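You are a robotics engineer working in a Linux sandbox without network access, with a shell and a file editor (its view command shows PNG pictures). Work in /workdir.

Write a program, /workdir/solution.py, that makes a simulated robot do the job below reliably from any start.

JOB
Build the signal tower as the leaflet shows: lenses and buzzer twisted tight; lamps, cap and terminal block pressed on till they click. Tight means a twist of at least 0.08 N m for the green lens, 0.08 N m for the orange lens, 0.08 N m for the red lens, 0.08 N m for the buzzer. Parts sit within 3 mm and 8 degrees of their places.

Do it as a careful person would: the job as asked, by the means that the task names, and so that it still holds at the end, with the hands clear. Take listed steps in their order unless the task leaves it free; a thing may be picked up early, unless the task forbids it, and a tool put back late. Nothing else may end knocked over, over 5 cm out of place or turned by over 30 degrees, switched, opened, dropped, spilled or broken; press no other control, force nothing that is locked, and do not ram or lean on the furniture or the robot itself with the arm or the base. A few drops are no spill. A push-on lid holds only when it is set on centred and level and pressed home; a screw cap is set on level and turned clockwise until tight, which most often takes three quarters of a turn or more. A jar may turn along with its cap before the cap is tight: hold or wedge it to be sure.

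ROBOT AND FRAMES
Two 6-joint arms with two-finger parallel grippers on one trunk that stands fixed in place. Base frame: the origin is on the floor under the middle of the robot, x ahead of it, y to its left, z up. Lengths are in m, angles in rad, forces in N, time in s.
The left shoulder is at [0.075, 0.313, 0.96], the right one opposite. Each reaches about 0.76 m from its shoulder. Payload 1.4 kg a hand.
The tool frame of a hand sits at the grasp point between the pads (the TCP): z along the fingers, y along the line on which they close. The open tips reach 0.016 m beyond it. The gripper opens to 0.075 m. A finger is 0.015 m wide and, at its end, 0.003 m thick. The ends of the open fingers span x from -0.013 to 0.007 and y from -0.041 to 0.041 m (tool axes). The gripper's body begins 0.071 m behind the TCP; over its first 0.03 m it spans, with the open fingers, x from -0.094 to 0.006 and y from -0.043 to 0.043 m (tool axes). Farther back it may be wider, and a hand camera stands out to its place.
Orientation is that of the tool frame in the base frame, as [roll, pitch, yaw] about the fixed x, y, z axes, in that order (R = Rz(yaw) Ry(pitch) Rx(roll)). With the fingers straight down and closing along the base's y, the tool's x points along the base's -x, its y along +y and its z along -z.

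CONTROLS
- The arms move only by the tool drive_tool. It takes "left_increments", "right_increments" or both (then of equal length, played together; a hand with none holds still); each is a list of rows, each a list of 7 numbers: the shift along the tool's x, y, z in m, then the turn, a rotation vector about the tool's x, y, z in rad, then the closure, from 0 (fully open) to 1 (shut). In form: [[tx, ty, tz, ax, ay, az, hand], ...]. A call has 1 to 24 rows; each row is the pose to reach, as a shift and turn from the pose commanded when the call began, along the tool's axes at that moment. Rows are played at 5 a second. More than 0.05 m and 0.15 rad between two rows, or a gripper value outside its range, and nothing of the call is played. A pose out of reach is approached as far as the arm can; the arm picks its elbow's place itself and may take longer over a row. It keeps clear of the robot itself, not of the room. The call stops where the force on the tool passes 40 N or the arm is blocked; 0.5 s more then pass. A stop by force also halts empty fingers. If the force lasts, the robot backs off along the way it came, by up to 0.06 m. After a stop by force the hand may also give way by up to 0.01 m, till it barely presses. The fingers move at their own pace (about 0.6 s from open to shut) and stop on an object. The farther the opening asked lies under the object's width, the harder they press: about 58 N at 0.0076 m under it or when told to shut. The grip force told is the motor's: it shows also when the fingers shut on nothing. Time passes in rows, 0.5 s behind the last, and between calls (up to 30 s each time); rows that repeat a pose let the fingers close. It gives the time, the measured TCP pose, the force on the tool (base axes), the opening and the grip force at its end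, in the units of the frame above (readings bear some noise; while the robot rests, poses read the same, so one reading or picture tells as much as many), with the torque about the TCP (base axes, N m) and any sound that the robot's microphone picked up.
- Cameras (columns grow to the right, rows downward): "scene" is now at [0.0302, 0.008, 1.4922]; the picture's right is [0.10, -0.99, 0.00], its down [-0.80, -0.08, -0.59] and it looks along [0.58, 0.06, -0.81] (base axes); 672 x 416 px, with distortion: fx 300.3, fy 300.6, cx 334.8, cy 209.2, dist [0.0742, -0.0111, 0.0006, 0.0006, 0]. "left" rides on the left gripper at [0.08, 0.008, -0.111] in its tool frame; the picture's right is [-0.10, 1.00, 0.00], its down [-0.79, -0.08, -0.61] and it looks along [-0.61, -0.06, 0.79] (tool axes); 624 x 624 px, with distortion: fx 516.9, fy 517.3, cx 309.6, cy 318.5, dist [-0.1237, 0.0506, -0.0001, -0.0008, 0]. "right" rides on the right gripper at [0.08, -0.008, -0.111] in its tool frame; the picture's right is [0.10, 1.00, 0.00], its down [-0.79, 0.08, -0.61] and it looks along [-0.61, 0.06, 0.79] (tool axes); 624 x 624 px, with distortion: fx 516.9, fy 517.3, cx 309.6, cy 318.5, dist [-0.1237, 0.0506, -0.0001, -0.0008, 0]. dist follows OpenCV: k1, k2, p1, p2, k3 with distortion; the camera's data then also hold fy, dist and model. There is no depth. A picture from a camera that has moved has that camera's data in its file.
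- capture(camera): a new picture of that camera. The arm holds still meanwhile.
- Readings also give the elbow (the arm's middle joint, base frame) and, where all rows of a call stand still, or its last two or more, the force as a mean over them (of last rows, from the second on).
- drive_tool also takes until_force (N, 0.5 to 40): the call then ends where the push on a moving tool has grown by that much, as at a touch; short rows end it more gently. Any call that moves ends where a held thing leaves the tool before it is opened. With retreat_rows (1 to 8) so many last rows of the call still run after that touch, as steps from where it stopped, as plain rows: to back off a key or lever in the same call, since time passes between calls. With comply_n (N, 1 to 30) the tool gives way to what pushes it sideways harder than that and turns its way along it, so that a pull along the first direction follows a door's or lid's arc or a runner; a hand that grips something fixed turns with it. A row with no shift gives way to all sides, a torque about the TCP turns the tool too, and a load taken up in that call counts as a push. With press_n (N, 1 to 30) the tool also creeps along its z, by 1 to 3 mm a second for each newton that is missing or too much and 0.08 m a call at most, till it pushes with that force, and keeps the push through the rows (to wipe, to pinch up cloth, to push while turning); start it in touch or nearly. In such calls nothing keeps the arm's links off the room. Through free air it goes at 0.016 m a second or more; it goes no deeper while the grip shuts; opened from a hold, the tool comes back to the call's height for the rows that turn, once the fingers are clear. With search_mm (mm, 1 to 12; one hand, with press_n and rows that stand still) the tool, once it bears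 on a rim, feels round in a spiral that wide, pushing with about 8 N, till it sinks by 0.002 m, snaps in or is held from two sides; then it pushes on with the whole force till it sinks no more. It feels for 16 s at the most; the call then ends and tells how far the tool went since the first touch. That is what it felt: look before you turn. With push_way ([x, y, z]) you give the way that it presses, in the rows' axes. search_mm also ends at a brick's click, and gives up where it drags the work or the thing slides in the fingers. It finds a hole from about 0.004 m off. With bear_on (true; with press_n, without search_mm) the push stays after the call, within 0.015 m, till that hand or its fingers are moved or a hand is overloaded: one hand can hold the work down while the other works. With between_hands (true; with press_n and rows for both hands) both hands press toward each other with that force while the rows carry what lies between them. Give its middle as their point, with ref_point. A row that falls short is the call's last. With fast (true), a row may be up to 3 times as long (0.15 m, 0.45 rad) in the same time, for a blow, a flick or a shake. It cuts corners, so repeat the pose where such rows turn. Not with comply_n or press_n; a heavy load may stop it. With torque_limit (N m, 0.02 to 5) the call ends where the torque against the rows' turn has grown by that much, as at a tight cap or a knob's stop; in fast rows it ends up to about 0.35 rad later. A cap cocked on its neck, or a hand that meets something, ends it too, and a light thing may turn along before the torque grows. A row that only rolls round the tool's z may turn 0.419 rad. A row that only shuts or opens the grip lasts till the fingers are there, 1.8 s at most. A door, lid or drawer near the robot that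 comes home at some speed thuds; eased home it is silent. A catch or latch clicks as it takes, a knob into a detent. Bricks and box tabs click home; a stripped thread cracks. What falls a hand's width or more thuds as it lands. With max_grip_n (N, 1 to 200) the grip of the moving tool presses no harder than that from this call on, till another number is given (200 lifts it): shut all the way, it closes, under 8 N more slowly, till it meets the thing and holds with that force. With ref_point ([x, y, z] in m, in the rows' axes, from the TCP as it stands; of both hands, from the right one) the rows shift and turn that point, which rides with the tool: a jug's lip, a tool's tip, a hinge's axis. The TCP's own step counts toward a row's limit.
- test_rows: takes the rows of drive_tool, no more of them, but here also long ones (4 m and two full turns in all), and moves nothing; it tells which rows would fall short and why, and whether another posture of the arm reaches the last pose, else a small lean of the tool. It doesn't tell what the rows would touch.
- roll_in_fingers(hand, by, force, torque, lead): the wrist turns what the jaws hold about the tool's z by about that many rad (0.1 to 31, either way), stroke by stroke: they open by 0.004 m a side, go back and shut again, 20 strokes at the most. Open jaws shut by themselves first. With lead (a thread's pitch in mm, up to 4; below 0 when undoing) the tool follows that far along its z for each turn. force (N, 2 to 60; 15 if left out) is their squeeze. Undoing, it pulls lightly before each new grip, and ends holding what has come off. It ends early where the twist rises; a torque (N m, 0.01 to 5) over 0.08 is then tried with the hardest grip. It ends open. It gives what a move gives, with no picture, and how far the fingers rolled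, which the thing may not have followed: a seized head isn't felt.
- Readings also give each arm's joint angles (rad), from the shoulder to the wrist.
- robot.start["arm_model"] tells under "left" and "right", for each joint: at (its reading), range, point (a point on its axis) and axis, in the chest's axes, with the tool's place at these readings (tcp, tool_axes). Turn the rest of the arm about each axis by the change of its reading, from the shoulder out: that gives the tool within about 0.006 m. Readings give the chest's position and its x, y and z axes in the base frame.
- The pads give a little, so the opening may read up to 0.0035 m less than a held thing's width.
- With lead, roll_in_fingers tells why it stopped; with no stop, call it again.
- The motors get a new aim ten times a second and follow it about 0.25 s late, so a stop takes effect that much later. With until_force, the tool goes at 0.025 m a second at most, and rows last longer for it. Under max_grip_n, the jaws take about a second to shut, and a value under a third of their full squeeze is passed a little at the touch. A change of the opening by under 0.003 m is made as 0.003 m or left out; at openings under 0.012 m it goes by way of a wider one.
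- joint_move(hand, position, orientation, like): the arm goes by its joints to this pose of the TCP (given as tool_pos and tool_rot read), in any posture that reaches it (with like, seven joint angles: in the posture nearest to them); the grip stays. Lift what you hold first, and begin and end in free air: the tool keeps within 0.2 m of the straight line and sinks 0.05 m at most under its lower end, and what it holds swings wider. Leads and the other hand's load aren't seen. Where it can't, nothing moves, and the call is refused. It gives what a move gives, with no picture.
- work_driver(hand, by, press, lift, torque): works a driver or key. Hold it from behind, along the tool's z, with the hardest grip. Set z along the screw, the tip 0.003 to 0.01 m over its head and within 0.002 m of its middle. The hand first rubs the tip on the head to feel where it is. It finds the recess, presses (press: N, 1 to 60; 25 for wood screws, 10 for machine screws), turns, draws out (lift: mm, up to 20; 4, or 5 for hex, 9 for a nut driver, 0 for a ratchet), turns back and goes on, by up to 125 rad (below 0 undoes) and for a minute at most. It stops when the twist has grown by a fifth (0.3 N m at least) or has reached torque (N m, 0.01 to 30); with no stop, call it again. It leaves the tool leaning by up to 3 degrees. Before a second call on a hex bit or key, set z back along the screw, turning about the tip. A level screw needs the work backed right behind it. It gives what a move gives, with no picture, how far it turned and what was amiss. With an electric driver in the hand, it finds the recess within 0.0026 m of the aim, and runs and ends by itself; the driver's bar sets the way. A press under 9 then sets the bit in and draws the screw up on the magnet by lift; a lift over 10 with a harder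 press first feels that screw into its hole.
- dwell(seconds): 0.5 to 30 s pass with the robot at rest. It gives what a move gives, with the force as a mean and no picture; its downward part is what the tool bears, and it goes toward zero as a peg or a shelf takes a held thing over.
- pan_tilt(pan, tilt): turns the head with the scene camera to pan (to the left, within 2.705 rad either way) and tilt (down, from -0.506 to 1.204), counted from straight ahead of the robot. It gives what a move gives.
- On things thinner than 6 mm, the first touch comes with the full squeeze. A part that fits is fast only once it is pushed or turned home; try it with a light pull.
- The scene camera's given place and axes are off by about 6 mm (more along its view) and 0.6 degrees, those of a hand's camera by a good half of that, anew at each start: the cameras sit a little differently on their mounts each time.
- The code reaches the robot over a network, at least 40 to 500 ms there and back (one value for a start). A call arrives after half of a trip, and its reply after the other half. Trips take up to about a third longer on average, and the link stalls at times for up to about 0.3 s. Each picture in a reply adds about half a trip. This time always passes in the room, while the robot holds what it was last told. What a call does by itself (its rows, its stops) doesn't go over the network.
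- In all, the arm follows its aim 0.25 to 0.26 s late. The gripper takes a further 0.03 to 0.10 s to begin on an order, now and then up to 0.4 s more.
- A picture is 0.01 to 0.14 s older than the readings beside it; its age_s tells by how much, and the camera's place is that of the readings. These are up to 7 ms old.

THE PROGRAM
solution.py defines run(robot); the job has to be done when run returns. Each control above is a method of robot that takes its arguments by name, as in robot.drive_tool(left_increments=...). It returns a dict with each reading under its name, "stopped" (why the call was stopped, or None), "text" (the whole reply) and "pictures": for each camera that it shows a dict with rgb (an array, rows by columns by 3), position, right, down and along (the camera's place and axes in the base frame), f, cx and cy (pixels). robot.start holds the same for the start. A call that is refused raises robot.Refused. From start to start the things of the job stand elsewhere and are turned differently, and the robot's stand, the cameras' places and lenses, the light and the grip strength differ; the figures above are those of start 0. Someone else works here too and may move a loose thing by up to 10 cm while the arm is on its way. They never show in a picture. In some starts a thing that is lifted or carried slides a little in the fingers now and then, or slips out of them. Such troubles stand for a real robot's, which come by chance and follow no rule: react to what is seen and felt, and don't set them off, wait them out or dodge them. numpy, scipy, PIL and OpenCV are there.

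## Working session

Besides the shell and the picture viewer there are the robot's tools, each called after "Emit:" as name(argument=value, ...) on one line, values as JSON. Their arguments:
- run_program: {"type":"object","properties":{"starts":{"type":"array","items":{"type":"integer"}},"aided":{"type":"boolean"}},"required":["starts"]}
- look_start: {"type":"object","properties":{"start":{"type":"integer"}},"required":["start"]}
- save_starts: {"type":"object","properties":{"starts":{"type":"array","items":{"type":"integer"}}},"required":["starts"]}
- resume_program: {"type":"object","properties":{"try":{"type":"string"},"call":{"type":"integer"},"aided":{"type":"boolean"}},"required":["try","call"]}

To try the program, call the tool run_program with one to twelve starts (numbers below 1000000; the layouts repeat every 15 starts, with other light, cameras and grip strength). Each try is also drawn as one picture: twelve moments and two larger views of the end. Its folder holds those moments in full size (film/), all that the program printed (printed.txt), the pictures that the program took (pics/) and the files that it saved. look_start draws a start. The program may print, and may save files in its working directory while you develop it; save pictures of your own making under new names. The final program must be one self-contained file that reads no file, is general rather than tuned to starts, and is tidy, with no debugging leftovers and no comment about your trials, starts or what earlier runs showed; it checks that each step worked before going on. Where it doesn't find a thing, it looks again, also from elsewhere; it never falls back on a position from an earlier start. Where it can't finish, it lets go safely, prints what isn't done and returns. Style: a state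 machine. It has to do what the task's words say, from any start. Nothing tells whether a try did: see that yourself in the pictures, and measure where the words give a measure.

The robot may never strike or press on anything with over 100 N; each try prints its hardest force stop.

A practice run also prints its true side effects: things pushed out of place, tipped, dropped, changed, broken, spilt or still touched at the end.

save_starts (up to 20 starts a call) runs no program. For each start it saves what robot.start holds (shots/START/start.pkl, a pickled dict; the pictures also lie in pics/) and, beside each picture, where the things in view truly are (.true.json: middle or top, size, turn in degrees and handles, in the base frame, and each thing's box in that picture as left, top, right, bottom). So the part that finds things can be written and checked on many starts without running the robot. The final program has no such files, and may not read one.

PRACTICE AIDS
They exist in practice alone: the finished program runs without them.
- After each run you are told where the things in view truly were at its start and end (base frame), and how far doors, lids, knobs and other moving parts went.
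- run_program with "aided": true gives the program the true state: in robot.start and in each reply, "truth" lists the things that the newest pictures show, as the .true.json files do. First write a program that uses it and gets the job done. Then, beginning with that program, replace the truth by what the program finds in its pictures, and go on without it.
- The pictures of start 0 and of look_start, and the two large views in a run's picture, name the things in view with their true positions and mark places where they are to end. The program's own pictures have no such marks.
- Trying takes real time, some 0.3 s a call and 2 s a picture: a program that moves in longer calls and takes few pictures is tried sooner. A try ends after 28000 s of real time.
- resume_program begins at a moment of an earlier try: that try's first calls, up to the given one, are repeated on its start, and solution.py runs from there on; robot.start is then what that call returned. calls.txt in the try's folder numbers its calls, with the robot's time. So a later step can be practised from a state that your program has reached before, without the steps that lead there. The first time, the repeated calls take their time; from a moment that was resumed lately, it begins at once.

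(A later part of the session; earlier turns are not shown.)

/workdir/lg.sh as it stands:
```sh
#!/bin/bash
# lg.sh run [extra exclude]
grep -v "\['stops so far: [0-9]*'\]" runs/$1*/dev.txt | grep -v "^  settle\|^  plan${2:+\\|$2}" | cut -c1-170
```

Emit:
run_program(starts=[124,73,143,144,145,146,147,148,149,150,151,152])

```text
start 124: the program ran to its end; ended at 1347 s after 578 calls; force stops 0; side effects: none; picture: runs/040_start124/film.png
truly, at the start (base frame, m): tower foot middle [0.422, 0.141, 0.765], turned 67.0 degrees; joint ring middle [0.407, -0.098, 0.769], turned -107.0 degrees; joint ring middle [0.356, -0.266, 0.769], turned -107.0 degrees; joint ring middle [0.483, -0.121, 0.769], turned -107.0 degrees; joint ring middle [0.433, -0.289, 0.769], turned -107.0 degrees; green lamp middle [0.397, 0.518, 0.774], turned -97.0 degrees; green lens middle [0.54, 0.324, 0.781], turned -97.0 degrees; orange lamp middle [0.376, 0.344, 0.774], turned -97.0 degrees; orange lens middle [0.466, 0.421, 0.781], turned -97.0 degrees; red lamp middle [0.386, 0.431, 0.774], turned -97.0 degrees; red lens middle [0.561, 0.498, 0.781], turned -97.0 degrees; buzzer middle [0.565, -0.145, 0.776], turned -107.0 degrees; tower cap middle [0.514, -0.314, 0.767], turned -107.0 degrees; terminal block middle [0.382, -0.182, 0.765], turned -107.0 degrees; tower fittings board middle [0.458, -0.205, 0.753], turned -107.0 degrees; tower parts board middle [0.466, 0.421, 0.75], turned -97.0 degrees
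truly, at the end (base frame, m): tower foot middle [0.42, 0.137, 0.765], turned 66.0 degrees; joint ring middle [0.42, 0.136, 0.782], turned -95.0 degrees; joint ring middle [0.42, 0.137, 0.857], turned -39.0 degrees; joint ring middle [0.42, 0.136, 0.82], turned -96.0 degrees; joint ring middle [0.42, 0.137, 0.894], turned -40.0 degrees; green lens middle [0.42, 0.137, 0.807], turned 55.0 degrees; orange lens middle [0.42, 0.137, 0.844], turned 41.0 degrees; red lamp middle [0.42, 0.137, 0.879], turned -145.0 degrees; red lens middle [0.42, 0.137, 0.881], turned 37.0 degrees; buzzer middle [0.42, 0.137, 0.913], turned 106.0 degrees; tower cap middle [0.42, 0.137, 0.93], turned -55.0 degrees; terminal block middle [0.472, 0.171, 0.768], turned -112.0 degrees; tower fittings board middle [0.458, -0.205, 0.753], turned -107.0 degrees; tower parts board middle [0.466, 0.421, 0.75], turned -97.0 degrees
terminal block: it isn't home
terminal block: it isn't home
The tower is built.

start 73: the program ran to its end; ended at 1205 s after 563 calls; force stops 0; side effects: none; picture: runs/040_start73/film.png
truly, at the start (base frame, m): tower foot middle [0.57, 0.03, 0.765], turned 36.0 degrees; joint ring middle [0.464, -0.145, 0.769], turned -113.0 degrees; joint ring middle [0.394, -0.306, 0.769], turned -113.0 degrees; joint ring middle [0.538, -0.177, 0.769], turned -113.0 degrees; joint ring middle [0.468, -0.338, 0.769], turned -113.0 degrees; green lamp middle [0.421, 0.371, 0.774], turned -79.0 degrees; green lens middle [0.617, 0.231, 0.781], turned -79.0 degrees; orange lamp middle [0.455, 0.199, 0.774], turned -79.0 degrees; orange lens middle [0.517, 0.3, 0.781], turned -79.0 degrees; red lamp middle [0.438, 0.285, 0.774], turned -79.0 degrees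; red lens middle [0.583, 0.403, 0.781], turned -79.0 degrees; buzzer middle [0.615, -0.21, 0.776], turned -113.0 degrees; tower cap middle [0.545, -0.372, 0.767], turned -113.0 degrees; terminal block middle [0.429, -0.225, 0.765], turned -113.0 degrees; tower parts board middle [0.517, 0.3, 0.75], turned -79.0 degrees; tower fittings board middle [0.502, -0.257, 0.753], turned -113.0 degrees
truly, at the end (base frame, m): tower foot middle [0.568, 0.031, 0.765], turned 32.0 degrees; joint ring middle [0.568, 0.031, 0.782], turned -117.0 degrees; joint ring middle [0.568, 0.031, 0.857], turned -60.0 degrees; joint ring middle [0.568, 0.031, 0.82], turned -116.0 degrees; joint ring middle [0.568, 0.031, 0.894], turned -60.0 degrees; green lens middle [0.568, 0.031, 0.807], turned 76.0 degrees; orange lens middle [0.568, 0.031, 0.844], turned 69.0 degrees; red lamp middle [0.568, 0.031, 0.879], turned -108.0 degrees; red lens middle [0.568, 0.031, 0.881], turned 59.0 degrees; buzzer middle [0.568, 0.031, 0.913], turned 88.0 degrees; tower cap middle [0.568, 0.031, 0.93], turned -72.0 degrees; terminal block middle [0.63, 0.03, 0.768], turned -147.0 degrees; tower fittings board middle [0.502, -0.257, 0.753], turned -113.0 degrees; tower parts board middle [0.517, 0.3, 0.75], turned -79.0 degrees
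terminal block: it isn't home
The tower is built.

start 143: the program ran to its end; ended at 1101 s after 530 calls; force stops 0; side effects: none; picture: runs/040_start143/film.png
truly, at the start (base frame, m): tower foot middle [0.471, 0.026, 0.765], turned -178.0 degrees; joint ring middle [0.313, -0.171, 0.769], turned -87.0 degrees; joint ring middle [0.323, -0.347, 0.769], turned -87.0 degrees; joint ring middle [0.393, -0.166, 0.769], turned -87.0 degrees; joint ring middle [0.403, -0.342, 0.769], turned -87.0 degrees; green lamp middle [0.326, 0.44, 0.774], turned -72.0 degrees; green lens middle [0.537, 0.324, 0.781], turned -72.0 degrees; orange lamp middle [0.38, 0.273, 0.774], turned -72.0 degrees; orange lens middle [0.429, 0.381, 0.781], turned -72.0 degrees; red lamp middle [0.353, 0.356, 0.774], turned -72.0 degrees; red lens middle [0.482, 0.491, 0.781], turned -72.0 degrees; buzzer middle [0.477, -0.161, 0.776], turned -87.0 degrees; tower cap middle [0.488, -0.337, 0.767], turned -87.0 degrees; terminal block middle [0.318, -0.259, 0.765], turned -87.0 degrees; tower parts board middle [0.429, 0.381, 0.75], turned -72.0 degrees; tower fittings board middle [0.398, -0.254, 0.753], turned -87.0 degrees
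truly, at the end (base frame, m): tower foot middle [0.471, 0.026, 0.765], turned -179.0 degrees; joint ring middle [0.471, 0.026, 0.82], turned -108.0 degrees; joint ring middle [0.471, 0.026, 0.894], turned -51.0 degrees; joint ring middle [0.471, 0.027, 0.782], turned -52.0 degrees; joint ring middle [0.47, 0.026, 0.857], turned -52.0 degrees; green lens middle [0.471, 0.026, 0.807], turned 69.0 degrees; orange lens middle [0.471, 0.026, 0.844], turned 62.0 degrees; red lamp middle [0.47, 0.027, 0.879], turned -117.0 degrees; red lens middle [0.471, 0.026, 0.881], turned 50.0 degrees; buzzer middle [0.471, 0.026, 0.913], turned 114.0 degrees; tower cap middle [0.471, 0.026, 0.93], turned -41.0 degrees; terminal block middle [0.418, 0.059, 0.768], turned 1.0 degrees; tower fittings board middle [0.398, -0.254, 0.753], turned -87.0 degrees; tower parts board middle [0.429, 0.381, 0.75], turned -72.0 degrees
The tower is built.

start 144: the program ran to its end; ended at 627 s after 304 calls; force stops 0; side effects: none; picture: runs/040_start144/film.png
truly, at the start (base frame, m): tower foot middle [0.517, -0.036, 0.765], turned -157.0 degrees; joint ring middle [0.366, -0.216, 0.769], turned -104.0 degrees; joint ring middle [0.323, -0.387, 0.769], turned -104.0 degrees; joint ring middle [0.444, -0.236, 0.769], turned -104.0 degrees; joint ring middle [0.4, -0.406, 0.769], turned -104.0 degrees; green lamp middle [0.378, 0.309, 0.774], turned -82.0 degrees; green lens middle [0.566, 0.158, 0.781], turned -82.0 degrees; orange lamp middle [0.402, 0.135, 0.774], turned -82.0 degrees; orange lens middle [0.469, 0.233, 0.781], turned -82.0 degrees; red lamp middle [0.39, 0.222, 0.774], turned -82.0 degrees; red lens middle [0.541, 0.332, 0.781], turned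 -82.0 degrees; buzzer middle [0.526, -0.257, 0.776], turned -104.0 degrees; tower cap middle [0.483, -0.427, 0.767], turned -104.0 degrees; terminal block middle [0.345, -0.301, 0.765], turned -104.0 degrees; tower fittings board middle [0.422, -0.321, 0.753], turned -104.0 degrees; tower parts board middle [0.469, 0.233, 0.75], turned -82.0 degrees
truly, at the end (base frame, m): tower foot middle [0.516, -0.036, 0.765], turned -158.0 degrees; joint ring middle [0.517, -0.036, 0.82], turned -114.0 degrees; joint ring middle [0.323, -0.387, 0.769], turned -104.0 degrees; joint ring middle [0.516, -0.036, 0.782], turned -61.0 degrees; joint ring middle [0.517, -0.035, 0.825], turned -60.0 degrees; green lamp middle [0.516, -0.035, 0.805], turned -118.0 degrees; green lens middle [0.516, -0.036, 0.807], turned 75.0 degrees; orange lamp middle [0.402, 0.135, 0.774], turned -82.0 degrees; orange lens middle [0.469, 0.233, 0.781], turned -82.0 degrees; red lamp middle [0.39, 0.222, 0.774], turned -82.0 degrees; red lens middle [0.541, 0.332, 0.781], turned -82.0 degrees; buzzer middle [0.526, -0.257, 0.776], turned -104.0 degrees; tower cap middle [0.483, -0.427, 0.767], turned -104.0 degrees; terminal block middle [0.456, -0.023, 0.768], turned 22.0 degrees; tower fittings board middle [0.422, -0.321, 0.753], turned -104.0 degrees; tower parts board middle [0.469, 0.233, 0.75], turned -82.0 degrees
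joint ring: the right arm stopped: stopped in row 18 (right hand): the held thing left the tool; the commanded pose is now the measured one
joint ring: it isn't home
joint ring: it isn't home
joint ring: it isn't home
joint ring: it isn't home
joint ring: it isn't home
joint ring: it isn't home
joint ring: it isn't home
Not done: joint ring, orange lamp, orange lens, joint ring, red lamp, red lens, joint ring, buzzer, cap

start 145: the program ran to its end; ended at 1133 s after 557 calls; force stops 0; side effects: none; picture: runs/040_start145/film.png
truly, at the start (base frame, m): tower foot middle [0.438, 0.162, 0.765], turned -89.0 degrees; joint ring middle [0.32, 0.011, 0.769], turned -89.0 degrees; joint ring middle [0.323, -0.165, 0.769], turned -89.0 degrees; joint ring middle [0.4, 0.012, 0.769], turned -89.0 degrees; joint ring middle [0.403, -0.164, 0.769], turned -89.0 degrees; green lamp middle [0.321, 0.561, 0.774], turned -77.0 degrees; green lens middle [0.522, 0.427, 0.781], turned -77.0 degrees; orange lamp middle [0.361, 0.39, 0.774], turned -77.0 degrees; orange lens middle [0.419, 0.494, 0.781], turned -77.0 degrees; red lamp middle [0.341, 0.476, 0.774], turned -77.0 degrees; red lens middle [0.482, 0.599, 0.781], turned -77.0 degrees; buzzer middle [0.485, 0.013, 0.776], turned -89.0 degrees; tower cap middle [0.487, -0.163, 0.767], turned -89.0 degrees; terminal block middle [0.321, -0.077, 0.765], turned -89.0 degrees; tower parts board middle [0.419, 0.494, 0.75], turned -77.0 degrees; tower fittings board middle [0.401, -0.076, 0.753], turned -89.0 degrees
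truly, at the end (base frame, m): tower foot middle [0.438, 0.162, 0.765], turned -89.0 degrees; joint ring middle [0.438, 0.162, 0.82], turned -37.0 degrees; joint ring middle [0.438, 0.163, 0.894], turned -19.0 degrees; joint ring middle [0.438, 0.162, 0.782], turned -55.0 degrees; joint ring middle [0.438, 0.163, 0.857], turned -53.0 degrees; green lens middle [0.438, 0.162, 0.807], turned 68.0 degrees; orange lens middle [0.438, 0.162, 0.844], turned 55.0 degrees; red lens middle [0.438, 0.162, 0.881], turned 48.0 degrees; buzzer middle [0.438, 0.162, 0.913], turned 105.0 degrees; tower cap middle [0.438, 0.162, 0.93], turned -56.0 degrees; terminal block middle [0.405, 0.11, 0.768], turned -88.0 degrees; tower parts board middle [0.419, 0.494, 0.75], turned -77.0 degrees; tower fittings board middle [0.401, -0.076, 0.753], turned -89.0 degrees
The tower is built.

start 146: the program ran to its end; ended at 1186 s after 538 calls; force stops 0; side effects: none; picture: runs/040_start146/film.png
truly, at the start (base frame, m): tower foot middle [0.57, 0.077, 0.765], turned -40.0 degrees; joint ring middle [0.375, -0.14, 0.769], turned -85.0 degrees; joint ring middle [0.392, -0.315, 0.769], turned -85.0 degrees; joint ring middle [0.455, -0.132, 0.769], turned -85.0 degrees; joint ring middle [0.471, -0.308, 0.769], turned -85.0 degrees; green lamp middle [0.457, 0.472, 0.774], turned -86.0 degrees; green lens middle [0.634, 0.309, 0.781], turned -86.0 degrees; orange lamp middle [0.47, 0.297, 0.774], turned -86.0 degrees; orange lens middle [0.543, 0.391, 0.781], turned -86.0 degrees; red lamp middle [0.463, 0.385, 0.774], turned -86.0 degrees; red lens middle [0.621, 0.485, 0.781], turned -86.0 degrees; buzzer middle [0.539, -0.125, 0.776], turned -85.0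 degrees; tower cap middle [0.556, -0.3, 0.767], turned -85.0 degrees; terminal block middle [0.383, -0.227, 0.765], turned -85.0 degrees; tower fittings board middle [0.463, -0.22, 0.753], turned -85.0 degrees; tower parts board middle [0.543, 0.391, 0.75], turned -86.0 degrees
truly, at the end (base frame, m): tower foot middle [0.569, 0.077, 0.765], turned -41.0 degrees; joint ring middle [0.569, 0.077, 0.82], turned -36.0 degrees; joint ring middle [0.569, 0.077, 0.894], turned -56.0 degrees; joint ring middle [0.569, 0.077, 0.857], turned -55.0 degrees; green lens middle [0.569, 0.077, 0.807], turned 68.0 degrees; orange lens middle [0.569, 0.077, 0.844], turned 60.0 degrees; red lamp middle [0.569, 0.077, 0.879], turned -121.0 degrees; red lens middle [0.569, 0.077, 0.881], turned 52.0 degrees; buzzer middle [0.569, 0.077, 0.913], turned 111.0 degrees; tower cap middle [0.569, 0.077, 0.93], turned -44.0 degrees; terminal block middle [0.586, 0.018, 0.768], turned -40.0 degrees; tower fittings board middle [0.463, -0.22, 0.753], turned -85.0 degrees; tower parts board middle [0.543, 0.391, 0.75], turned -86.0 degrees
The tower is built.

start 147: the program ran to its end; ended at 1303 s after 549 calls; force stops 0; side effects: none; picture: runs/040_start147/film.png
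truly, at the start (base frame, m): tower foot middle [0.477, 0.096, 0.765], turned -41.0 degrees; joint ring middle [0.485, -0.115, 0.769], turned -109.0 degrees; joint ring middle [0.427, -0.281, 0.769], turned -109.0 degrees; joint ring middle [0.561, -0.141, 0.769], turned -109.0 degrees; joint ring middle [0.503, -0.307, 0.769], turned -109.0 degrees; green lamp middle [0.468, 0.518, 0.774], turned -95.0 degrees; green lens middle [0.618, 0.329, 0.781], turned -95.0 degrees; orange lamp middle [0.453, 0.342, 0.774], turned -95.0 degrees; orange lens middle [0.54, 0.423, 0.781], turned -95.0 degrees; red lamp middle [0.461, 0.43, 0.774], turned -95.0 degrees; red lens middle [0.632, 0.504, 0.781], turned -95.0 degrees; buzzer middle [0.641, -0.169, 0.776], turned -109.0 degrees; tower cap middle [0.584, -0.335, 0.767], turned -109.0 degrees; terminal block middle [0.456, -0.198, 0.765], turned -109.0 degrees; tower parts board middle [0.54, 0.423, 0.75], turned -95.0 degrees; tower fittings board middle [0.532, -0.224, 0.753], turned -109.0 degrees
truly, at the end (base frame, m): tower foot middle [0.476, 0.096, 0.765], turned -42.0 degrees; joint ring middle [0.477, 0.096, 0.782], turned -103.0 degrees; joint ring middle [0.476, 0.096, 0.857], turned -46.0 degrees; joint ring middle [0.477, 0.096, 0.82], turned -104.0 degrees; joint ring middle [0.476, 0.096, 0.894], turned -48.0 degrees; green lens middle [0.476, 0.096, 0.807], turned 53.0 degrees; orange lens middle [0.476, 0.096, 0.844], turned 44.0 degrees; red lamp middle [0.476, 0.096, 0.879], turned -140.0 degrees; red lens middle [0.476, 0.096, 0.881], turned 41.0 degrees; buzzer middle [0.476, 0.096, 0.913], turned 100.0 degrees; tower cap middle [0.476, 0.096, 0.93], turned -63.0 degrees; terminal block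 middle [0.492, 0.036, 0.768], turned -42.0 degrees; tower fittings board middle [0.532, -0.224, 0.753], turned -109.0 degrees; tower parts board middle [0.54, 0.423, 0.75], turned -95.0 degrees
The tower is built.

start 148: the program ran to its end; ended at 1215 s after 548 calls; force stops 0; side effects: none; picture: runs/040_start148/film.png
truly, at the start (base frame, m): tower foot middle [0.57, 0.03, 0.765], turned 36.0 degrees; joint ring middle [0.464, -0.145, 0.769], turned -113.0 degrees; joint ring middle [0.394, -0.306, 0.769], turned -113.0 degrees; joint ring middle [0.538, -0.177, 0.769], turned -113.0 degrees; joint ring middle [0.468, -0.338, 0.769], turned -113.0 degrees; green lamp middle [0.421, 0.371, 0.774], turned -79.0 degrees; green lens middle [0.617, 0.231, 0.781], turned -79.0 degrees; orange lamp middle [0.455, 0.199, 0.774], turned -79.0 degrees; orange lens middle [0.517, 0.3, 0.781], turned -79.0 degrees; red lamp middle [0.438, 0.285, 0.774], turned -79.0 degrees; red lens middle [0.583, 0.403, 0.781], turned -79.0 degrees; buzzer middle [0.615, -0.21, 0.776], turned -113.0 degrees; tower cap middle [0.545, -0.372, 0.767], turned -113.0 degrees; terminal block middle [0.429, -0.225, 0.765], turned -113.0 degrees; tower parts board middle [0.517, 0.3, 0.75], turned -79.0 degrees; tower fittings board middle [0.502, -0.257, 0.753], turned -113.0 degrees
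truly, at the end (base frame, m): tower foot middle [0.569, 0.031, 0.765], turned 34.0 degrees; joint ring middle [0.569, 0.031, 0.782], turned -116.0 degrees; joint ring middle [0.569, 0.031, 0.857], turned -58.0 degrees; joint ring middle [0.569, 0.03, 0.82], turned -114.0 degrees; joint ring middle [0.569, 0.031, 0.894], turned -65.0 degrees; green lens middle [0.569, 0.031, 0.807], turned 79.0 degrees; orange lens middle [0.569, 0.031, 0.844], turned 72.0 degrees; red lamp middle [0.569, 0.031, 0.879], turned -105.0 degrees; red lens middle [0.569, 0.031, 0.881], turned 61.0 degrees; buzzer middle [0.569, 0.031, 0.913], turned 90.0 degrees; tower cap middle [0.569, 0.031, 0.93], turned -72.0 degrees; terminal block middle [0.631, 0.031, 0.768], turned -145.0 degrees; tower fittings board middle [0.502, -0.257, 0.753], turned -113.0 degrees; tower parts board middle [0.517, 0.3, 0.75], turned -79.0 degrees
The tower is built.

start 149: the program ran to its end; ended at 1263 s after 573 calls; force stops 0; side effects: none; picture: runs/040_start149/film.png
truly, at the start (base frame, m): tower foot middle [0.488, 0.16, 0.765], turned 161.0 degrees; joint ring middle [0.334, -0.022, 0.769], turned -89.0 degrees; joint ring middle [0.337, -0.197, 0.769], turned -89.0 degrees; joint ring middle [0.414, -0.02, 0.769], turned -89.0 degrees; joint ring middle [0.417, -0.196, 0.769], turned -89.0 degrees; green lamp middle [0.365, 0.51, 0.774], turned -84.0 degrees; green lens middle [0.548, 0.353, 0.781], turned -84.0 degrees; orange lamp middle [0.384, 0.335, 0.774], turned -84.0 degrees; orange lens middle [0.454, 0.431, 0.781], turned -84.0 degrees; red lamp middle [0.374, 0.422, 0.774], turned -84.0 degrees; red lens middle [0.529, 0.528, 0.781], turned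 -84.0 degrees; buzzer middle [0.499, -0.018, 0.776], turned -89.0 degrees; tower cap middle [0.502, -0.194, 0.767], turned -89.0 degrees; terminal block middle [0.335, -0.109, 0.765], turned -89.0 degrees; tower fittings board middle [0.415, -0.108, 0.753], turned -89.0 degrees; tower parts board middle [0.454, 0.431, 0.75], turned -84.0 degrees
truly, at the end (base frame, m): tower foot middle [0.488, 0.16, 0.765], turned 160.0 degrees; joint ring middle [0.488, 0.16, 0.82], turned -35.0 degrees; joint ring middle [0.487, 0.159, 0.894], turned -36.0 degrees; joint ring middle [0.488, 0.16, 0.782], turned -52.0 degrees; joint ring middle [0.487, 0.16, 0.857], turned -52.0 degrees; green lens middle [0.488, 0.16, 0.807], turned 72.0 degrees; orange lens middle [0.488, 0.16, 0.844], turned 60.0 degrees; red lens middle [0.488, 0.16, 0.881], turned 52.0 degrees; buzzer middle [0.488, 0.16, 0.913], turned 108.0 degrees; tower cap middle [0.488, 0.16, 0.93], turned -54.0 degrees; terminal block middle [0.45, 0.209, 0.768], turned -19.0 degrees; tower parts board middle [0.454, 0.431, 0.75], turned -84.0 degrees; tower fittings board middle [0.415, -0.108, 0.753], turned -89.0 degrees
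The tower is built.

start 150: the program ran to its end; ended at 1111 s after 550 calls; force stops 0; side effects: none; picture: runs/040_start150/film.png
truly, at the start (base frame, m): tower foot middle [0.528, 0.088, 0.765], turned 159.0 degrees; joint ring middle [0.44, -0.107, 0.769], turned -76.0 degrees; joint ring middle [0.483, -0.278, 0.769], turned -76.0 degrees; joint ring middle [0.517, -0.088, 0.769], turned -76.0 degrees; joint ring middle [0.561, -0.258, 0.769], turned -76.0 degrees; green lamp middle [0.474, 0.488, 0.774], turned -84.0 degrees; green lens middle [0.657, 0.33, 0.781], turned -84.0 degrees; orange lamp middle [0.492, 0.313, 0.774], turned -84.0 degrees; orange lens middle [0.563, 0.409, 0.781], turned -84.0 degrees; red lamp middle [0.483, 0.4, 0.774], turned -84.0 degrees; red lens middle [0.638, 0.505, 0.781], turned -84.0 degrees; buzzer middle [0.6, -0.067, 0.776], turned -76.0 degrees; tower cap middle [0.643, -0.238, 0.767], turned -76.0 degrees; terminal block middle [0.461, -0.192, 0.765], turned -76.0 degrees; tower parts board middle [0.563, 0.409, 0.75], turned -84.0 degrees; tower fittings board middle [0.539, -0.173, 0.753], turned -76.0 degrees
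truly, at the end (base frame, m): tower foot middle [0.526, 0.088, 0.765], turned 157.0 degrees; joint ring middle [0.526, 0.088, 0.82], turned -61.0 degrees; joint ring middle [0.526, 0.088, 0.894], turned -52.0 degrees; joint ring middle [0.526, 0.088, 0.857], turned -52.0 degrees; green lens middle [0.526, 0.088, 0.807], turned 65.0 degrees; orange lens middle [0.526, 0.088, 0.844], turned 56.0 degrees; red lamp middle [0.526, 0.088, 0.879], turned -125.0 degrees; red lens middle [0.526, 0.088, 0.881], turned 49.0 degrees; buzzer middle [0.526, 0.088, 0.913], turned 117.0 degrees; tower cap middle [0.526, 0.088, 0.93], turned -39.0 degrees; terminal block middle [0.491, 0.14, 0.768], turned -23.0 degrees; tower parts board middle [0.563, 0.409, 0.75], turned -84.0 degrees; tower fittings board middle [0.539, -0.173, 0.753], turned -76.0 degrees
The tower is built.

start 151: the program ran to its end; ended at 1137 s after 569 calls; force stops 0; side effects: none; picture: runs/040_start151/film.png
truly, at the start (base frame, m): tower foot middle [0.527, 0.091, 0.765], turned -75.0 degrees; joint ring middle [0.362, -0.209, 0.769], turned -63.0 degrees; joint ring middle [0.441, -0.367, 0.769], turned -63.0 degrees; joint ring middle [0.433, -0.174, 0.769], turned -63.0 degrees; joint ring middle [0.512, -0.331, 0.769], turned -63.0 degrees; green lamp middle [0.384, 0.463, 0.774], turned -91.0 degrees; green lens middle [0.546, 0.285, 0.781], turned -91.0 degrees; orange lamp middle [0.381, 0.287, 0.774], turned -91.0 degrees; orange lens middle [0.462, 0.374, 0.781], turned -91.0 degrees; red lamp middle [0.382, 0.375, 0.774], turned -91.0 degrees; red lens middle [0.549, 0.461, 0.781], turned -91.0 degrees; buzzer middle [0.509, -0.135, 0.776], turned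 -63.0 degrees; tower cap middle [0.588, -0.293, 0.767], turned -63.0 degrees; terminal block middle [0.401, -0.288, 0.765], turned -63.0 degrees; tower parts board middle [0.462, 0.374, 0.75], turned -91.0 degrees; tower fittings board middle [0.473, -0.252, 0.753], turned -63.0 degrees
truly, at the end (base frame, m): tower foot middle [0.527, 0.091, 0.765], turned -76.0 degrees; joint ring middle [0.526, 0.091, 0.82], turned -24.0 degrees; joint ring middle [0.527, 0.091, 0.894], turned 6.0 degrees; joint ring middle [0.526, 0.091, 0.782], turned -51.0 degrees; joint ring middle [0.527, 0.091, 0.857], turned 6.0 degrees; green lens middle [0.527, 0.091, 0.807], turned 66.0 degrees; orange lens middle [0.527, 0.091, 0.844], turned 55.0 degrees; red lens middle [0.527, 0.091, 0.881], turned 47.0 degrees; buzzer middle [0.527, 0.091, 0.913], turned 137.0 degrees; tower cap middle [0.527, 0.091, 0.93], turned -23.0 degrees; terminal block middle [0.507, 0.033, 0.768], turned -75.0 degrees; tower fittings board middle [0.473, -0.252, 0.753], turned -63.0 degrees; tower parts board middle [0.462, 0.374, 0.75], turned -91.0 degrees
The tower is built.

start 152: the program ran to its end; ended at 1129 s after 540 calls; force stops 0; side effects: none; picture: runs/040_start152/film.png
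truly, at the start (base frame, m): tower foot middle [0.506, 0.043, 0.765], turned -104.0 degrees; joint ring middle [0.382, -0.191, 0.769], turned -74.0 degrees; joint ring middle [0.429, -0.36, 0.769], turned -74.0 degrees; joint ring middle [0.46, -0.169, 0.769], turned -74.0 degrees; joint ring middle [0.506, -0.339, 0.769], turned -74.0 degrees; green lamp middle [0.382, 0.385, 0.774], turned -91.0 degrees; green lens middle [0.545, 0.206, 0.781], turned -91.0 degrees; orange lamp middle [0.38, 0.209, 0.774], turned -91.0 degrees; orange lens middle [0.461, 0.295, 0.781], turned -91.0 degrees; red lamp middle [0.381, 0.297, 0.774], turned -91.0 degrees; red lens middle [0.547, 0.382, 0.781], turned -91.0 degrees; buzzer middle [0.541, -0.146, 0.776], turned -74.0 degrees; tower cap middle [0.588, -0.316, 0.767], turned -74.0 degrees; terminal block middle [0.406, -0.275, 0.765], turned -74.0 degrees; tower parts board middle [0.461, 0.295, 0.75], turned -91.0 degrees; tower fittings board middle [0.483, -0.254, 0.753], turned -74.0 degrees
truly, at the end (base frame, m): tower foot middle [0.505, 0.043, 0.765], turned -108.0 degrees; joint ring middle [0.504, 0.043, 0.82], turned -55.0 degrees; joint ring middle [0.504, 0.043, 0.894], turned -53.0 degrees; joint ring middle [0.505, 0.042, 0.782], turned -56.0 degrees; joint ring middle [0.504, 0.043, 0.857], turned -54.0 degrees; green lens middle [0.505, 0.043, 0.807], turned 66.0 degrees; orange lens middle [0.505, 0.043, 0.844], turned 56.0 degrees; red lamp middle [0.504, 0.043, 0.879], turned -124.0 degrees; red lens middle [0.505, 0.043, 0.881], turned 47.0 degrees; buzzer middle [0.505, 0.043, 0.913], turned 122.0 degrees; tower cap middle [0.505, 0.043, 0.93], turned -35.0 degrees; terminal block middle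 [0.456, 0.004, 0.768], turned 72.0 degrees; tower fittings board middle [0.483, -0.254, 0.753], turned -74.0 degrees; tower parts board middle [0.461, 0.295, 0.75], turned -91.0 degrees
The tower is built.
```

```bash
cd /workdir; bash lg.sh 040_start144 | awk '/## choose 4/{f=1} f' | head -90
```

```text
## choose 4 joint ring call 188 foot [519.6 -31.7]
## approach 4 joint ring call 188 foot [519.6 -31.7]
  fit 57 see_part [9.8 -8.6 1.1|-0.3 0.3 -0.0] sup 0.85 sc 0.63 n 307 0.5s
  fit 58 approach [0.6 0.0 -0.4|0.1 0.3 75.4] sup 0.89 sc 0.59 n 188 0.9s
  fit 59 see_part [-1.0 -0.0 -0.4|-0.5 0.3 0.0] sup 0.86 sc 0.61 n 367 0.4s
## take 4 joint ring call 195 foot [519.6 -31.7]
  fit 60 see_part [-0.2 -0.0 0.4|-0.4 0.2 -0.0] sup 0.87 sc 0.58 n 417 0.3s
   hold w 54.8 tip-part (heading frame) [-5.7 1.1 -9.6] pitch 0.35 take-yaw -34.4
    take [-150.7 -182.4 -26.8|-0.1 0.4 11.0] F [0.1, -0.8, 0.5] Tz 0 w 0.0546 15.7
## bring 4 joint ring call 202 foot [519.6 -31.7]
  !! 204 drive_tool ['stopped in row 18 (right hand): the held thing left the tool; the commanded pose is now th'] tool [470.2 -121.3 906.0] w 0.0398
  XX bring 4 joint ring Setback('the right arm stopped: stopped in row 18 (right hand): the held thing left the tool; the commanded pose is now the measur
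## recover 4 joint ring call 204 foot [519.6 -31.7]
## survey 4 joint ring call 207 foot [519.6 -31.7]
  scene pic 40
## choose 4 joint ring call 209 foot [515.7 -25.8]
## approach 4 joint ring call 209 foot [515.7 -25.8]
  fit 61 see_part [5.6 -6.4 0.0|-0.8 0.6 -0.0] sup 0.85 sc 0.59 n 319 0.5s
  fit 62 approach [0.4 -0.1 -0.3|0.4 0.9 75.7] sup 0.85 sc 0.50 n 171 1.0s
  fit 63 see_part [-0.1 0.0 -0.2|-0.7 0.5 -0.0] sup 0.77 sc 0.51 n 353 0.4s
## take 4 joint ring call 214 foot [515.7 -25.8]
  fit 64 see_part [-0.6 0.8 -0.4|-0.6 0.5 0.0] sup 0.77 sc 0.48 n 426 0.3s
   hold w 55.4 tip-part (heading frame) [-4.2 -0.2 -10.4] pitch 0.35 take-yaw 89.8
    take [-113.9 -379.1 -27.4|0.0 0.5 -45.4] F [-2.7, 1.6, -1.4] Tz -0.01 w 0.0554 14.2
## bring 4 joint ring call 222 foot [515.7 -25.8]
  fit 65 see_held [0.5 0.1 0.3|-0.6 -0.2 0.0] sup 0.82 sc 0.60 n 436 0.3s
  fit 66 see_held [0.5 0.2 0.3|-0.6 -0.3 0.0] sup 0.82 sc 0.60 n 425 0.3s
  fit 67 see_tower [3.2 -7.2 0.0|0.3 0.3 -0.0] sup 0.77 sc 0.51 n 859 1.1s
## line_up 4 joint ring call 226 foot [518.3 -31.8]
  fit 68 see_held [-0.0 0.1 -0.0|-0.1 -0.2 -0.0] sup 0.82 sc 0.52 n 426 0.4s
  fit 69 see_held [0.0 0.1 -0.1|-0.1 -0.2 -0.0] sup 0.82 sc 0.52 n 425 0.6s
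  fit 70 see_tower [0.1 0.2 -0.3|0.2 0.3 -0.0] sup 0.74 sc 0.48 n 916 1.0s
  fit 71 see_held [-0.1 -0.1 0.1|0.0 0.1 -0.0] sup 0.81 sc 0.53 n 425 0.3s
  fit 72 see_held [-0.1 -0.2 0.1|0.0 0.1 0.0] sup 0.80 sc 0.53 n 425 0.5s
  fit 73 see_tower [-0.0 -0.4 -0.1|0.2 0.2 0.0] sup 0.73 sc 0.49 n 924 0.7s
    line_up [-0.3 0.3 13.9|-0.0 -0.1 0.2] F [-0.6, -0.1, -0.2] Tz -0.01 w 0.0554 13.8
## seat 4 joint ring call 234 foot [518.6 -31.9]
    seat [-0.4 -0.1 5.7|0.0 0.1 0.1] F [-0.6, -0.3, 1.3] Tz 0.02 w 0.0554 13.9
## release 4 joint ring call 236 foot [518.6 -31.9]
## check 4 joint ring call 239 foot [518.6 -31.9]
  fit 74 check [0.4 0.2 0.7|0.3 0.1 0.0] sup 0.71 sc 0.49 n 1149 0.9s
  fit 75 check [-0.1 -0.2 0.3|0.0 0.3 0.0] sup 0.23 sc 0.21 n 159 0.0s
  fit 76 check [0.2 -0.1 -0.5|-0.4 0.5 0.0] sup 0.71 sc 0.48 n 248 0.6s
## tamp 4 joint ring call 240 foot [518.6 -31.9]
## check 4 joint ring call 250 foot [518.6 -31.9]
  fit 77 check [0.2 -0.5 0.4|0.2 0.2 -0.0] sup 0.70 sc 0.48 n 1119 0.8s
  fit 78 check [-0.0 -0.1 0.5|-0.4 0.4 0.0] sup 0.24 sc 0.20 n 154 0.0s
  fit 79 check [0.3 0.1 -0.4|-0.4 0.5 0.0] sup 0.70 sc 0.48 n 254 0.4s
## tamp 4 joint ring call 251 foot [518.6 -31.9]
## check 4 joint ring call 261 foot [518.6 -31.9]
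  fit 80 check [0.0 0.1 0.4|0.3 0.1 -0.0] sup 0.70 sc 0.49 n 1119 0.8s
  fit 81 check [-0.3 -0.3 0.0|0.0 -0.1 -0.0] sup 0.30 sc 0.22 n 154 0.0s
  fit 82 check [0.5 0.3 -0.4|-0.4 0.5 0.0] sup 0.82 sc 0.55 n 269 0.6s
## tamp 4 joint ring call 262 foot [518.6 -31.9]
## check 4 joint ring call 272 foot [518.6 -31.9]
  fit 83 check [0.4 -0.0 0.3|0.2 0.1 -0.0] sup 0.69 sc 0.47 n 1080 0.6s
  fit 84 check [-0.0 -0.1 0.1|-0.0 0.1 0.0] sup 0.24 sc 0.19 n 154 0.0s
  fit 85 check [0.0 1.0 -0.4|-0.2 0.5 0.0] sup 0.77 sc 0.54 n 249 0.4s
## tamp 4 joint ring call 273 foot [518.6 -31.9]
## check 4 joint ring call 283 foot [518.6 -31.9]
  fit 86 check [-0.0 0.5 0.3|0.2 0.2 -0.0] sup 0.69 sc 0.48 n 1114 0.9s
  fit 87 check [-0.6 -0.3 0.6|-0.4 0.0 0.0] sup 0.28 sc 0.22 n 155 0.0s
  fit 88 check [0.2 1.0 -0.3|-0.2 0.6 0.0] sup 0.82 sc 0.56 n 250 0.4s
## tamp 4 joint ring call 284 foot [518.6 -31.9]
## check 4 joint ring call 292 foot [518.6 -31.9]
  fit 89 check [0.0 0.1 0.4|0.2 0.1 0.0] sup 0.71 sc 0.49 n 1115 0.8s
  fit 90 check [-0.5 -0.2 0.4|-0.4 0.0 0.0] sup 0.32 sc 0.23 n 154 0.0s
  fit 91 check [0.5 1.1 -0.4|-0.2 0.6 0.0] sup 0.85 sc 0.56 n 218 0.5s
## tamp 4 joint ring call 293 foot [518.6 -31.9]
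## check 4 joint ring call 301 foot [518.6 -31.9]
  fit 92 check [-0.1 0.3 0.4|0.2 0.2 -0.0] sup 0.70 sc 0.49 n 1122 0.9s
  fit 93 check [-0.3 -0.2 0.3|-0.6 0.1 0.0] sup 0.30 sc 0.22 n 154 0.0s
  fit 94 check [0.7 1.0 -0.3|-0.2 0.6 0.0] sup 0.84 sc 0.56 n 247 0.5s
## give_up 4 joint ring call 302 foot [518.6 -31.9]
left off [-0.1, -0.4, 0.8, 1.6, 0.9, -2.4] gain [0.1, 1.1, -0.3, -0.1, -0.4, 0.3] play 0.00209
right off [-0.3, 0.0, 1.0, 3.0, -1.0, 0.5] gain [0.1, 0.4, -0.7, 0.3, -0.4, -0.1] play 0.00198
END done 4
```

```bash
cd /workdir; for s in 124 73; do bash lg.sh 040_start$s "^  fit" | awk '/## line_up 0/{f=1} /## choose 1/{f=0} f'; done; grep -h "rock " runs/040_start1[45]*/dev.txt | cut -c1-120; cat src/c_survey.py
```

```text
## line_up 0 terminal block call 51 foot [423.8 141.9]
    line_up [0.2 0.1 12.3|-0.2 0.2 -0.9] F [0.9, 0.8, -0.2] Tz 0.01 w 0.013 54.4
## seat 0 terminal block call 63 foot [422.7 141.5]
    before rock [-0.9 -0.6 5.5|-0.4 0.3 -0.1] F [1.1, 1.9, 3.5] Tz -0.04 w 0.013 53.9
    rock  [-0.6 -2.2 0.1|-0.4 -0.0 -0.6] F [-2.1, -2.8, 2.7] Tz -0.1 w 0.013 53.6
    seat [-0.6 -2.2 0.1|-0.4 -0.0 -0.6] F [-2.1, -2.8, 2.7] Tz -0.1 w 0.013 53.6
## press 0 terminal block call 67 foot [422.7 141.5]
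    push 19 False [-0.9 -0.5 2.3|0.1 0.2 -0.5] F [6.7, 6.9, -1.1] Tz -0.1 w 0.013 53.8
    press [-0.9 -0.5 2.3|0.1 0.2 -0.5] F [6.7, 6.9, -1.1] Tz -0.1 w 0.013 53.8
## back_off 0 terminal block call 68 foot [422.7 141.5]
    back_off [-0.0 -2.4 4.3|-0.5 -0.7 -1.4] F [0.6, 1.1, -3.8] Tz -0.07 w 0.013 53.8
## bring 0 terminal block call 71 foot [422.2 141.9]
## line_up 0 terminal block call 74 foot [423.0 141.9]
    line_up [0.5 0.5 12.6|-0.1 0.3 -0.4] F [-1.5, -1.5, 0.0] Tz 0.02 w 0.013 54.2
## seat 0 terminal block call 83 foot [422.5 141.3]
    before rock [0.9 1.8 6.9|0.3 -0.2 -0.0] F [0.4, 1.1, 3.1] Tz 0.01 w 0.013 54.1
    rock  [-0.4 -2.8 0.2|-0.4 -0.1 -0.9] F [-2.2, -0.7, 2.8] Tz -0.18 w 0.013 54.3
    seat [-0.4 -2.8 0.2|-0.4 -0.1 -0.9] F [-2.2, -0.7, 2.8] Tz -0.18 w 0.013 54.3
## press 0 terminal block call 87 foot [422.5 141.3]
    push 24 False [-0.8 -1.2 1.9|-0.2 0.5 -0.6] F [-1.9, -2.9, 0.6] Tz -0.06 w 0.013 54.2
    press [-0.8 -1.2 1.9|-0.2 0.5 -0.6] F [-1.9, -2.9, 0.6] Tz -0.06 w 0.013 54.2
## back_off 0 terminal block call 88 foot [422.5 141.3]
    back_off [-0.9 -1.3 3.6|-0.7 -0.7 -0.2] F [0.5, 0.1, -3.5] Tz -0.08 w 0.013 54.3
## bring 0 terminal block call 91 foot [422.4 141.6]
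## line_up 0 terminal block call 97 foot [422.1 138.2]
    line_up [0.7 0.0 11.5|-0.5 0.4 -0.4] F [-1.6, -2.5, 1.0] Tz 0 w 0.013 53.6
## seat 0 terminal block call 107 foot [420.9 137.9]
    before rock [-0.6 -0.9 5.7|-0.7 0.6 -0.2] F [-5.3, -4.9, 2.0] Tz 0.07 w 0.013 54
    rock  [0.0 -2.3 0.8|-0.6 0.3 -0.9] F [5.3, 6.1, 2.2] Tz -0.19 w 0.013 53.8
    seat [0.0 -2.3 0.8|-0.6 0.3 -0.9] F [5.3, 6.1, 2.2] Tz -0.19 w 0.013 53.8
## press 0 terminal block call 111 foot [420.9 137.9]
  !! 112 drive_tool ['heard: snap', 'stopped in row 12 (right hand): the arm was blocked; the commanded pose is now the measure'] tool [470.1 164.3 783.8] w 0.0132
    push 29 True [-1.0 -1.2 -0.5|0.6 0.0 -1.0] F [-7.8, -9.4, 2.7] Tz -0.12 w 0.0132 54.3
    press [-1.0 -1.2 -0.5|0.6 0.0 -1.0] F [-7.8, -9.4, 2.7] Tz -0.12 w 0.0132 54.3
## release 0 terminal block call 112 foot [420.9 137.9]
## check 0 terminal block call 115 foot [420.9 137.9]
## line_up 0 terminal block call 47 foot [572.5 32.7]
    line_up [0.3 0.0 11.4|-0.1 0.2 -0.2] F [-2.1, -1.7, 0.4] Tz 0.01 w 0.0131 57
## seat 0 terminal block call 53 foot [572.3 33.1]
    before rock [1.0 1.0 6.4|0.2 -0.0 -0.1] F [0.5, 0.6, 2.4] Tz -0.05 w 0.0131 57.1
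    rock  [-2.0 -1.5 -0.5|-0.3 0.5 -0.2] F [-3.0, -2.4, 2.8] Tz -0.04 w 0.0131 57.1
    seat [-2.0 -1.5 -0.5|-0.3 0.5 -0.2] F [-3.0, -2.4, 2.8] Tz -0.04 w 0.0131 57.1
## press 0 terminal block call 57 foot [572.3 33.1]
    push 19 False [-1.7 -1.2 2.0|-0.1 0.3 -0.1] F [-3.8, -2.6, -0.1] Tz 0.03 w 0.0131 56.9
    press [-1.7 -1.2 2.0|-0.1 0.3 -0.1] F [-3.8, -2.6, -0.1] Tz 0.03 w 0.0131 56.9
## back_off 0 terminal block call 58 foot [572.3 33.1]
    back_off [-0.9 -1.1 5.6|-0.5 0.7 -0.5] F [1.4, 1.1, -2.6] Tz -0.05 w 0.0131 57.1
## bring 0 terminal block call 61 foot [572.2 32.9]
## line_up 0 terminal block call 64 foot [572.1 32.6]
    line_up [-0.6 0.3 10.9|-0.1 0.4 0.3] F [-2.6, -2.2, 0.2] Tz -0.05 w 0.0131 56.7
## seat 0 terminal block call 68 foot [572.3 32.4]
    before rock [-0.1 0.7 5.5|0.2 0.1 0.2] F [1.3, 1.1, 5.0] Tz -0.02 w 0.0131 57
    rock  [-1.3 -2.4 -1.1|-0.2 0.2 -0.6] F [-9.3, -5.5, 4.4] Tz -0.02 w 0.0131 56.2
    seat [-1.3 -2.4 -1.1|-0.2 0.2 -0.6] F [-9.3, -5.5, 4.4] Tz -0.02 w 0.0131 56.2
## press 0 terminal block call 72 foot [572.3 32.4]
  !! 73 drive_tool ['heard: snap'] tool [626.5 29.1 781.6] w 0.0131
    push 24 True [-1.4 -0.7 0.7|0.0 0.3 -0.1] F [-9.5, -4.5, -3.9] Tz 0 w 0.0131 57
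    press [-1.4 -0.7 0.7|0.0 0.3 -0.1] F [-9.5, -4.5, -3.9] Tz 0 w 0.0131 57
## release 0 terminal block call 73 foot [572.3 32.4]
## check 0 terminal block call 76 foot [572.3 32.4]
    before rock [-1.0 0.8 6.2|0.1 -0.2 -0.2] F [1.5, 0.9, 3.8] Tz -0.05 w 0.013 59.7
    rock  [-0.8 0.9 1.7|0.4 0.1 -0.5] F [5.1, -1.6, 1.2] Tz -0.19 w 0.013 60.1
    before rock [-0.4 -0.2 5.8|-0.1 0.2 -0.1] F [-2.9, -1.7, 2.0] Tz 0.01 w 0.0332 49.7
    rock  [-0.3 -0.6 0.8|-0.1 -0.3 -0.2] F [-0.7, 0.2, 2.0] Tz -0.1 w 0.0332 49.8
    before rock [-0.9 -0.9 5.8|-0.5 0.9 0.2] F [-1.7, -1.7, 0.8] Tz -0.01 w 0.0129 56.9
    rock  [-0.4 0.2 -0.5|-0.0 0.1 -0.2] F [7.4, 5.4, 0.1] Tz -0.06 w 0.0129 56.6
    before rock [0.0 0.2 5.4|-0.1 0.1 0.1] F [-1.6, 0.1, 2.5] Tz 0.01 w 0.013 54.7
    rock  [-0.4 0.0 1.6|-0.0 0.0 -0.1] F [-0.5, 0.3, -0.9] Tz -0.07 w 0.013 55.3
    before rock [-0.9 0.7 6.1|-0.2 0.2 0.0] F [-0.2, 0.6, 2.9] Tz -0.02 w 0.013 57.9
    rock  [-2.9 -0.8 0.9|-0.2 0.5 -0.1] F [-0.4, 0.3, 2.8] Tz -0.05 w 0.013 57.7
    before rock [-0.2 -0.5 6.2|-0.4 0.5 -0.1] F [0.1, 0.1, 1.8] Tz 0.02 w 0.0329 50.1
    rock  [0.3 -1.1 0.8|-0.4 -0.1 -0.4] F [-1.5, -2.2, 2.7] Tz -0.04 w 0.0329 50
    before rock [-1.0 -1.1 2.6|-0.5 0.1 -0.1] F [-0.3, 0.1, 1.3] Tz 0.01 w 0.013 59.3
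    rock  [-0.7 -1.5 1.8|-0.5 -0.1 -0.2] F [1.3, 1.7, 2.4] Tz -0.03 w 0.013 59.7

# ---------------------------------------------------------------- the parts, and the survey from the head

BOARD_TOP = 0.76
FLOORS = np.array([BOARD_TOP, 0.7515, 0.74])      # the boards, the foot's plate, the bench


@dataclass(frozen=True, eq=False)
class Kind:
    name: str
    shape: Shape
    top: float         # height of its top where it waits
    spots: tuple       # circles inside it, as (tint, radius, depth) in millimetres
    width: float       # across the fingers
    height: float
    round: bool = True

    @property
    def colour(self):
        """The tint that tells it from its background close up, if one does."""
        return {"line": "black", "pale": None, "plain": None}.get(self.spots[0][0], self.spots[0][0])

    def level_near(self, top, doubt):
        """The likeliest height at which its top has come to rest."""
        if abs(top - self.top) < 0.0045 + doubt:
            return self.top
        return min((self.top, *(FLOORS + self.height)), key=lambda level: abs(level - top))


COLOURS = ("green", "orange", "red")
FOOT = Kind("foot", POST, 0.791, (("pale", 10, 0), ("dark", 24, 30)), 0.056, 0.039)
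SOCKET = Kind("header", HEADER, 0.7625, (("green", 5, 2), ("green", 7, 8)), 0.036, 0.011, False)
TERMINAL = Kind("terminal block", BLOCK, 0.778, (("green", 5, 2), ("green", 6, 14)), 0.034, 0.026, False)
JOINT = Kind("joint ring", RING, 0.772, (("line", 26, 2),), 0.056, 0.005)
SOUNDER = Kind("buzzer", BUZZER, 0.792, (("plain", 18, 0), ("grey", 20, 30)), 0.056, 0.032)
LID = Kind("cap", CAP, 0.774, (("pale", 10, 0), ("pale", 22, 2)), 0.056, 0.014)
LAMPS = {c: Kind(c + " lamp", LAMP, 0.797, ((c, 9, 2), (c, 9, 32)), 0.026, 0.037) for c in COLOURS}
LENSES = {c: Kind(c + " lens", LENS, 0.803, ((c, 20, 2), (c, 24, 38)), 0.056, 0.043) for c in COLOURS}


class Survey:
    """Finds the parts in a picture from the head, by their colours and then their outlines."""
    ZOOM = 3
    STEP = 0.005
    GRID = np.stack(np.meshgrid(np.arange(0.24, 0.77, STEP), np.arange(-0.56, 0.72, STEP), [0.0],
                                indexing="ij"), -1)[:, :, 0]

    def __init__(self, picture, misses):
        self.misses = misses      # (name, position) where a closer look didn't find the thing
        rgb = cv2.resize(np.asarray(picture["rgb"]), None, fx=self.ZOOM, fy=self.ZOOM, interpolation=cv2.INTER_CUBIC)
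        self.view = View({**picture, "rgb": rgb})
        self.view.focal *= self.ZOOM
        self.view.centre = (self.view.centre + 0.5) * self.ZOOM - 0.5
        table = self.view.sample(self.view.project(self.GRID[15:-15, 40:-40] + UP * 0.75)).reshape(-1, 3)
        strength = np.ptp(table, axis=1) / (table.max(1) + 1)
        colours = self.view.image / np.median(table[strength <= np.median(strength)], axis=0)
        self.tints = {name: values.astype(np.float32) for name, values in tints(colours).items()}
        light = colours[..., 0]
        around = cv2.morphologyEx(light, cv2.MORPH_CLOSE, np.ones((6 * self.ZOOM + 1,) * 2, np.uint8))
        self.tints["line"] = ramp(light / (around + 0.02), 0.9, 0.5)

    def share(self, tint, radius, height):
        """For each grid point: how much of a level circle round it shows the tint."""
        layer = self.view.sample(self.view.project(self.GRID + UP * height), self.tints[tint])
        circle = ramp(np.abs(np.hypot(*np.mgrid[-11:12, -11:12]) - radius / self.STEP), 1.0, 0.0)
        return cv2.filter2D(layer, -1, circle / circle.sum())

    def spot(self, kind, allowed, on_board=True):
        """Likely places of the kind among the allowed grid points, as (merit, pose), best first."""
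        likeness = allowed * np.prod([self.share(tint, radius * MM, kind.top - depth * MM)
                                      for tint, radius, depth in kind.spots], axis=0).clip(0) ** (1 / len(kind.spots))
        if on_board:
            likeness *= 0.4 + 0.6 * ramp(self.share("wood", 0.045, BOARD_TOP), 0.05, 0.3)
        left, found = likeness.copy(), []
        while left.max() > 0.12 and len(found) < 60:
            point = self.GRID.reshape(-1, 3)[left.argmax()]
            left[self.distance_to(point) < 0.02] = 0
            score, place = 0.4, pose(point + UP * kind.top)
            if kind.width > 0.05:
                _, place = max(sweep(self.view, kind.shape, place, 4, np.zeros(5), [4, 0, 0, 0, 0]),
                               key=lambda item: item[0], default=(0.0, place))
                score = refine(self.view, kind.shape, place, place, [0.004] * 3 + [0.01] * 3, (4, 2, 1.5)).merit
                ray = place[:3, 3] - self.view.eye
                place[:3, 3] = self.view.eye + ray * (kind.top - self.view.eye[2]) / ray[2]
            found.append((score * likeness.flat[self.distance_to(place[:3, 3]).argmin()], place))
        chosen = []
        for merit, place in sorted(found, key=lambda item: -item[0] * self.credit(kind, item[1])):
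            if merit > 0.03 and all(np.linalg.norm((place - other)[:2, 3]) > 0.035 for _, other in chosen):
                chosen.append((merit, place))
        return chosen

    def credit(self, kind, place):
        return 0.25 ** sum(name == kind.name and np.linalg.norm(position[:2] - place[:2, 3]) < 0.03
                           for name, position in self.misses)

    def rule_out(self, shape, place):
        """Wipes a thing that is accounted for from the picture."""
        points = shape.edges(carry(inverse(place), self.view.eye), 3 * MM)[0]
        hull = cv2.convexHull(self.view.project(carry(place, points)).astype(np.int32))
        for values in self.tints.values():
            cv2.fillPoly(values, [hull], 0)
            cv2.polylines(values, [hull], True, 0, 3 * self.ZOOM)

    def distance_to(self, point):
        return np.linalg.norm(self.GRID[..., :2] - point[:2], axis=-1)
```

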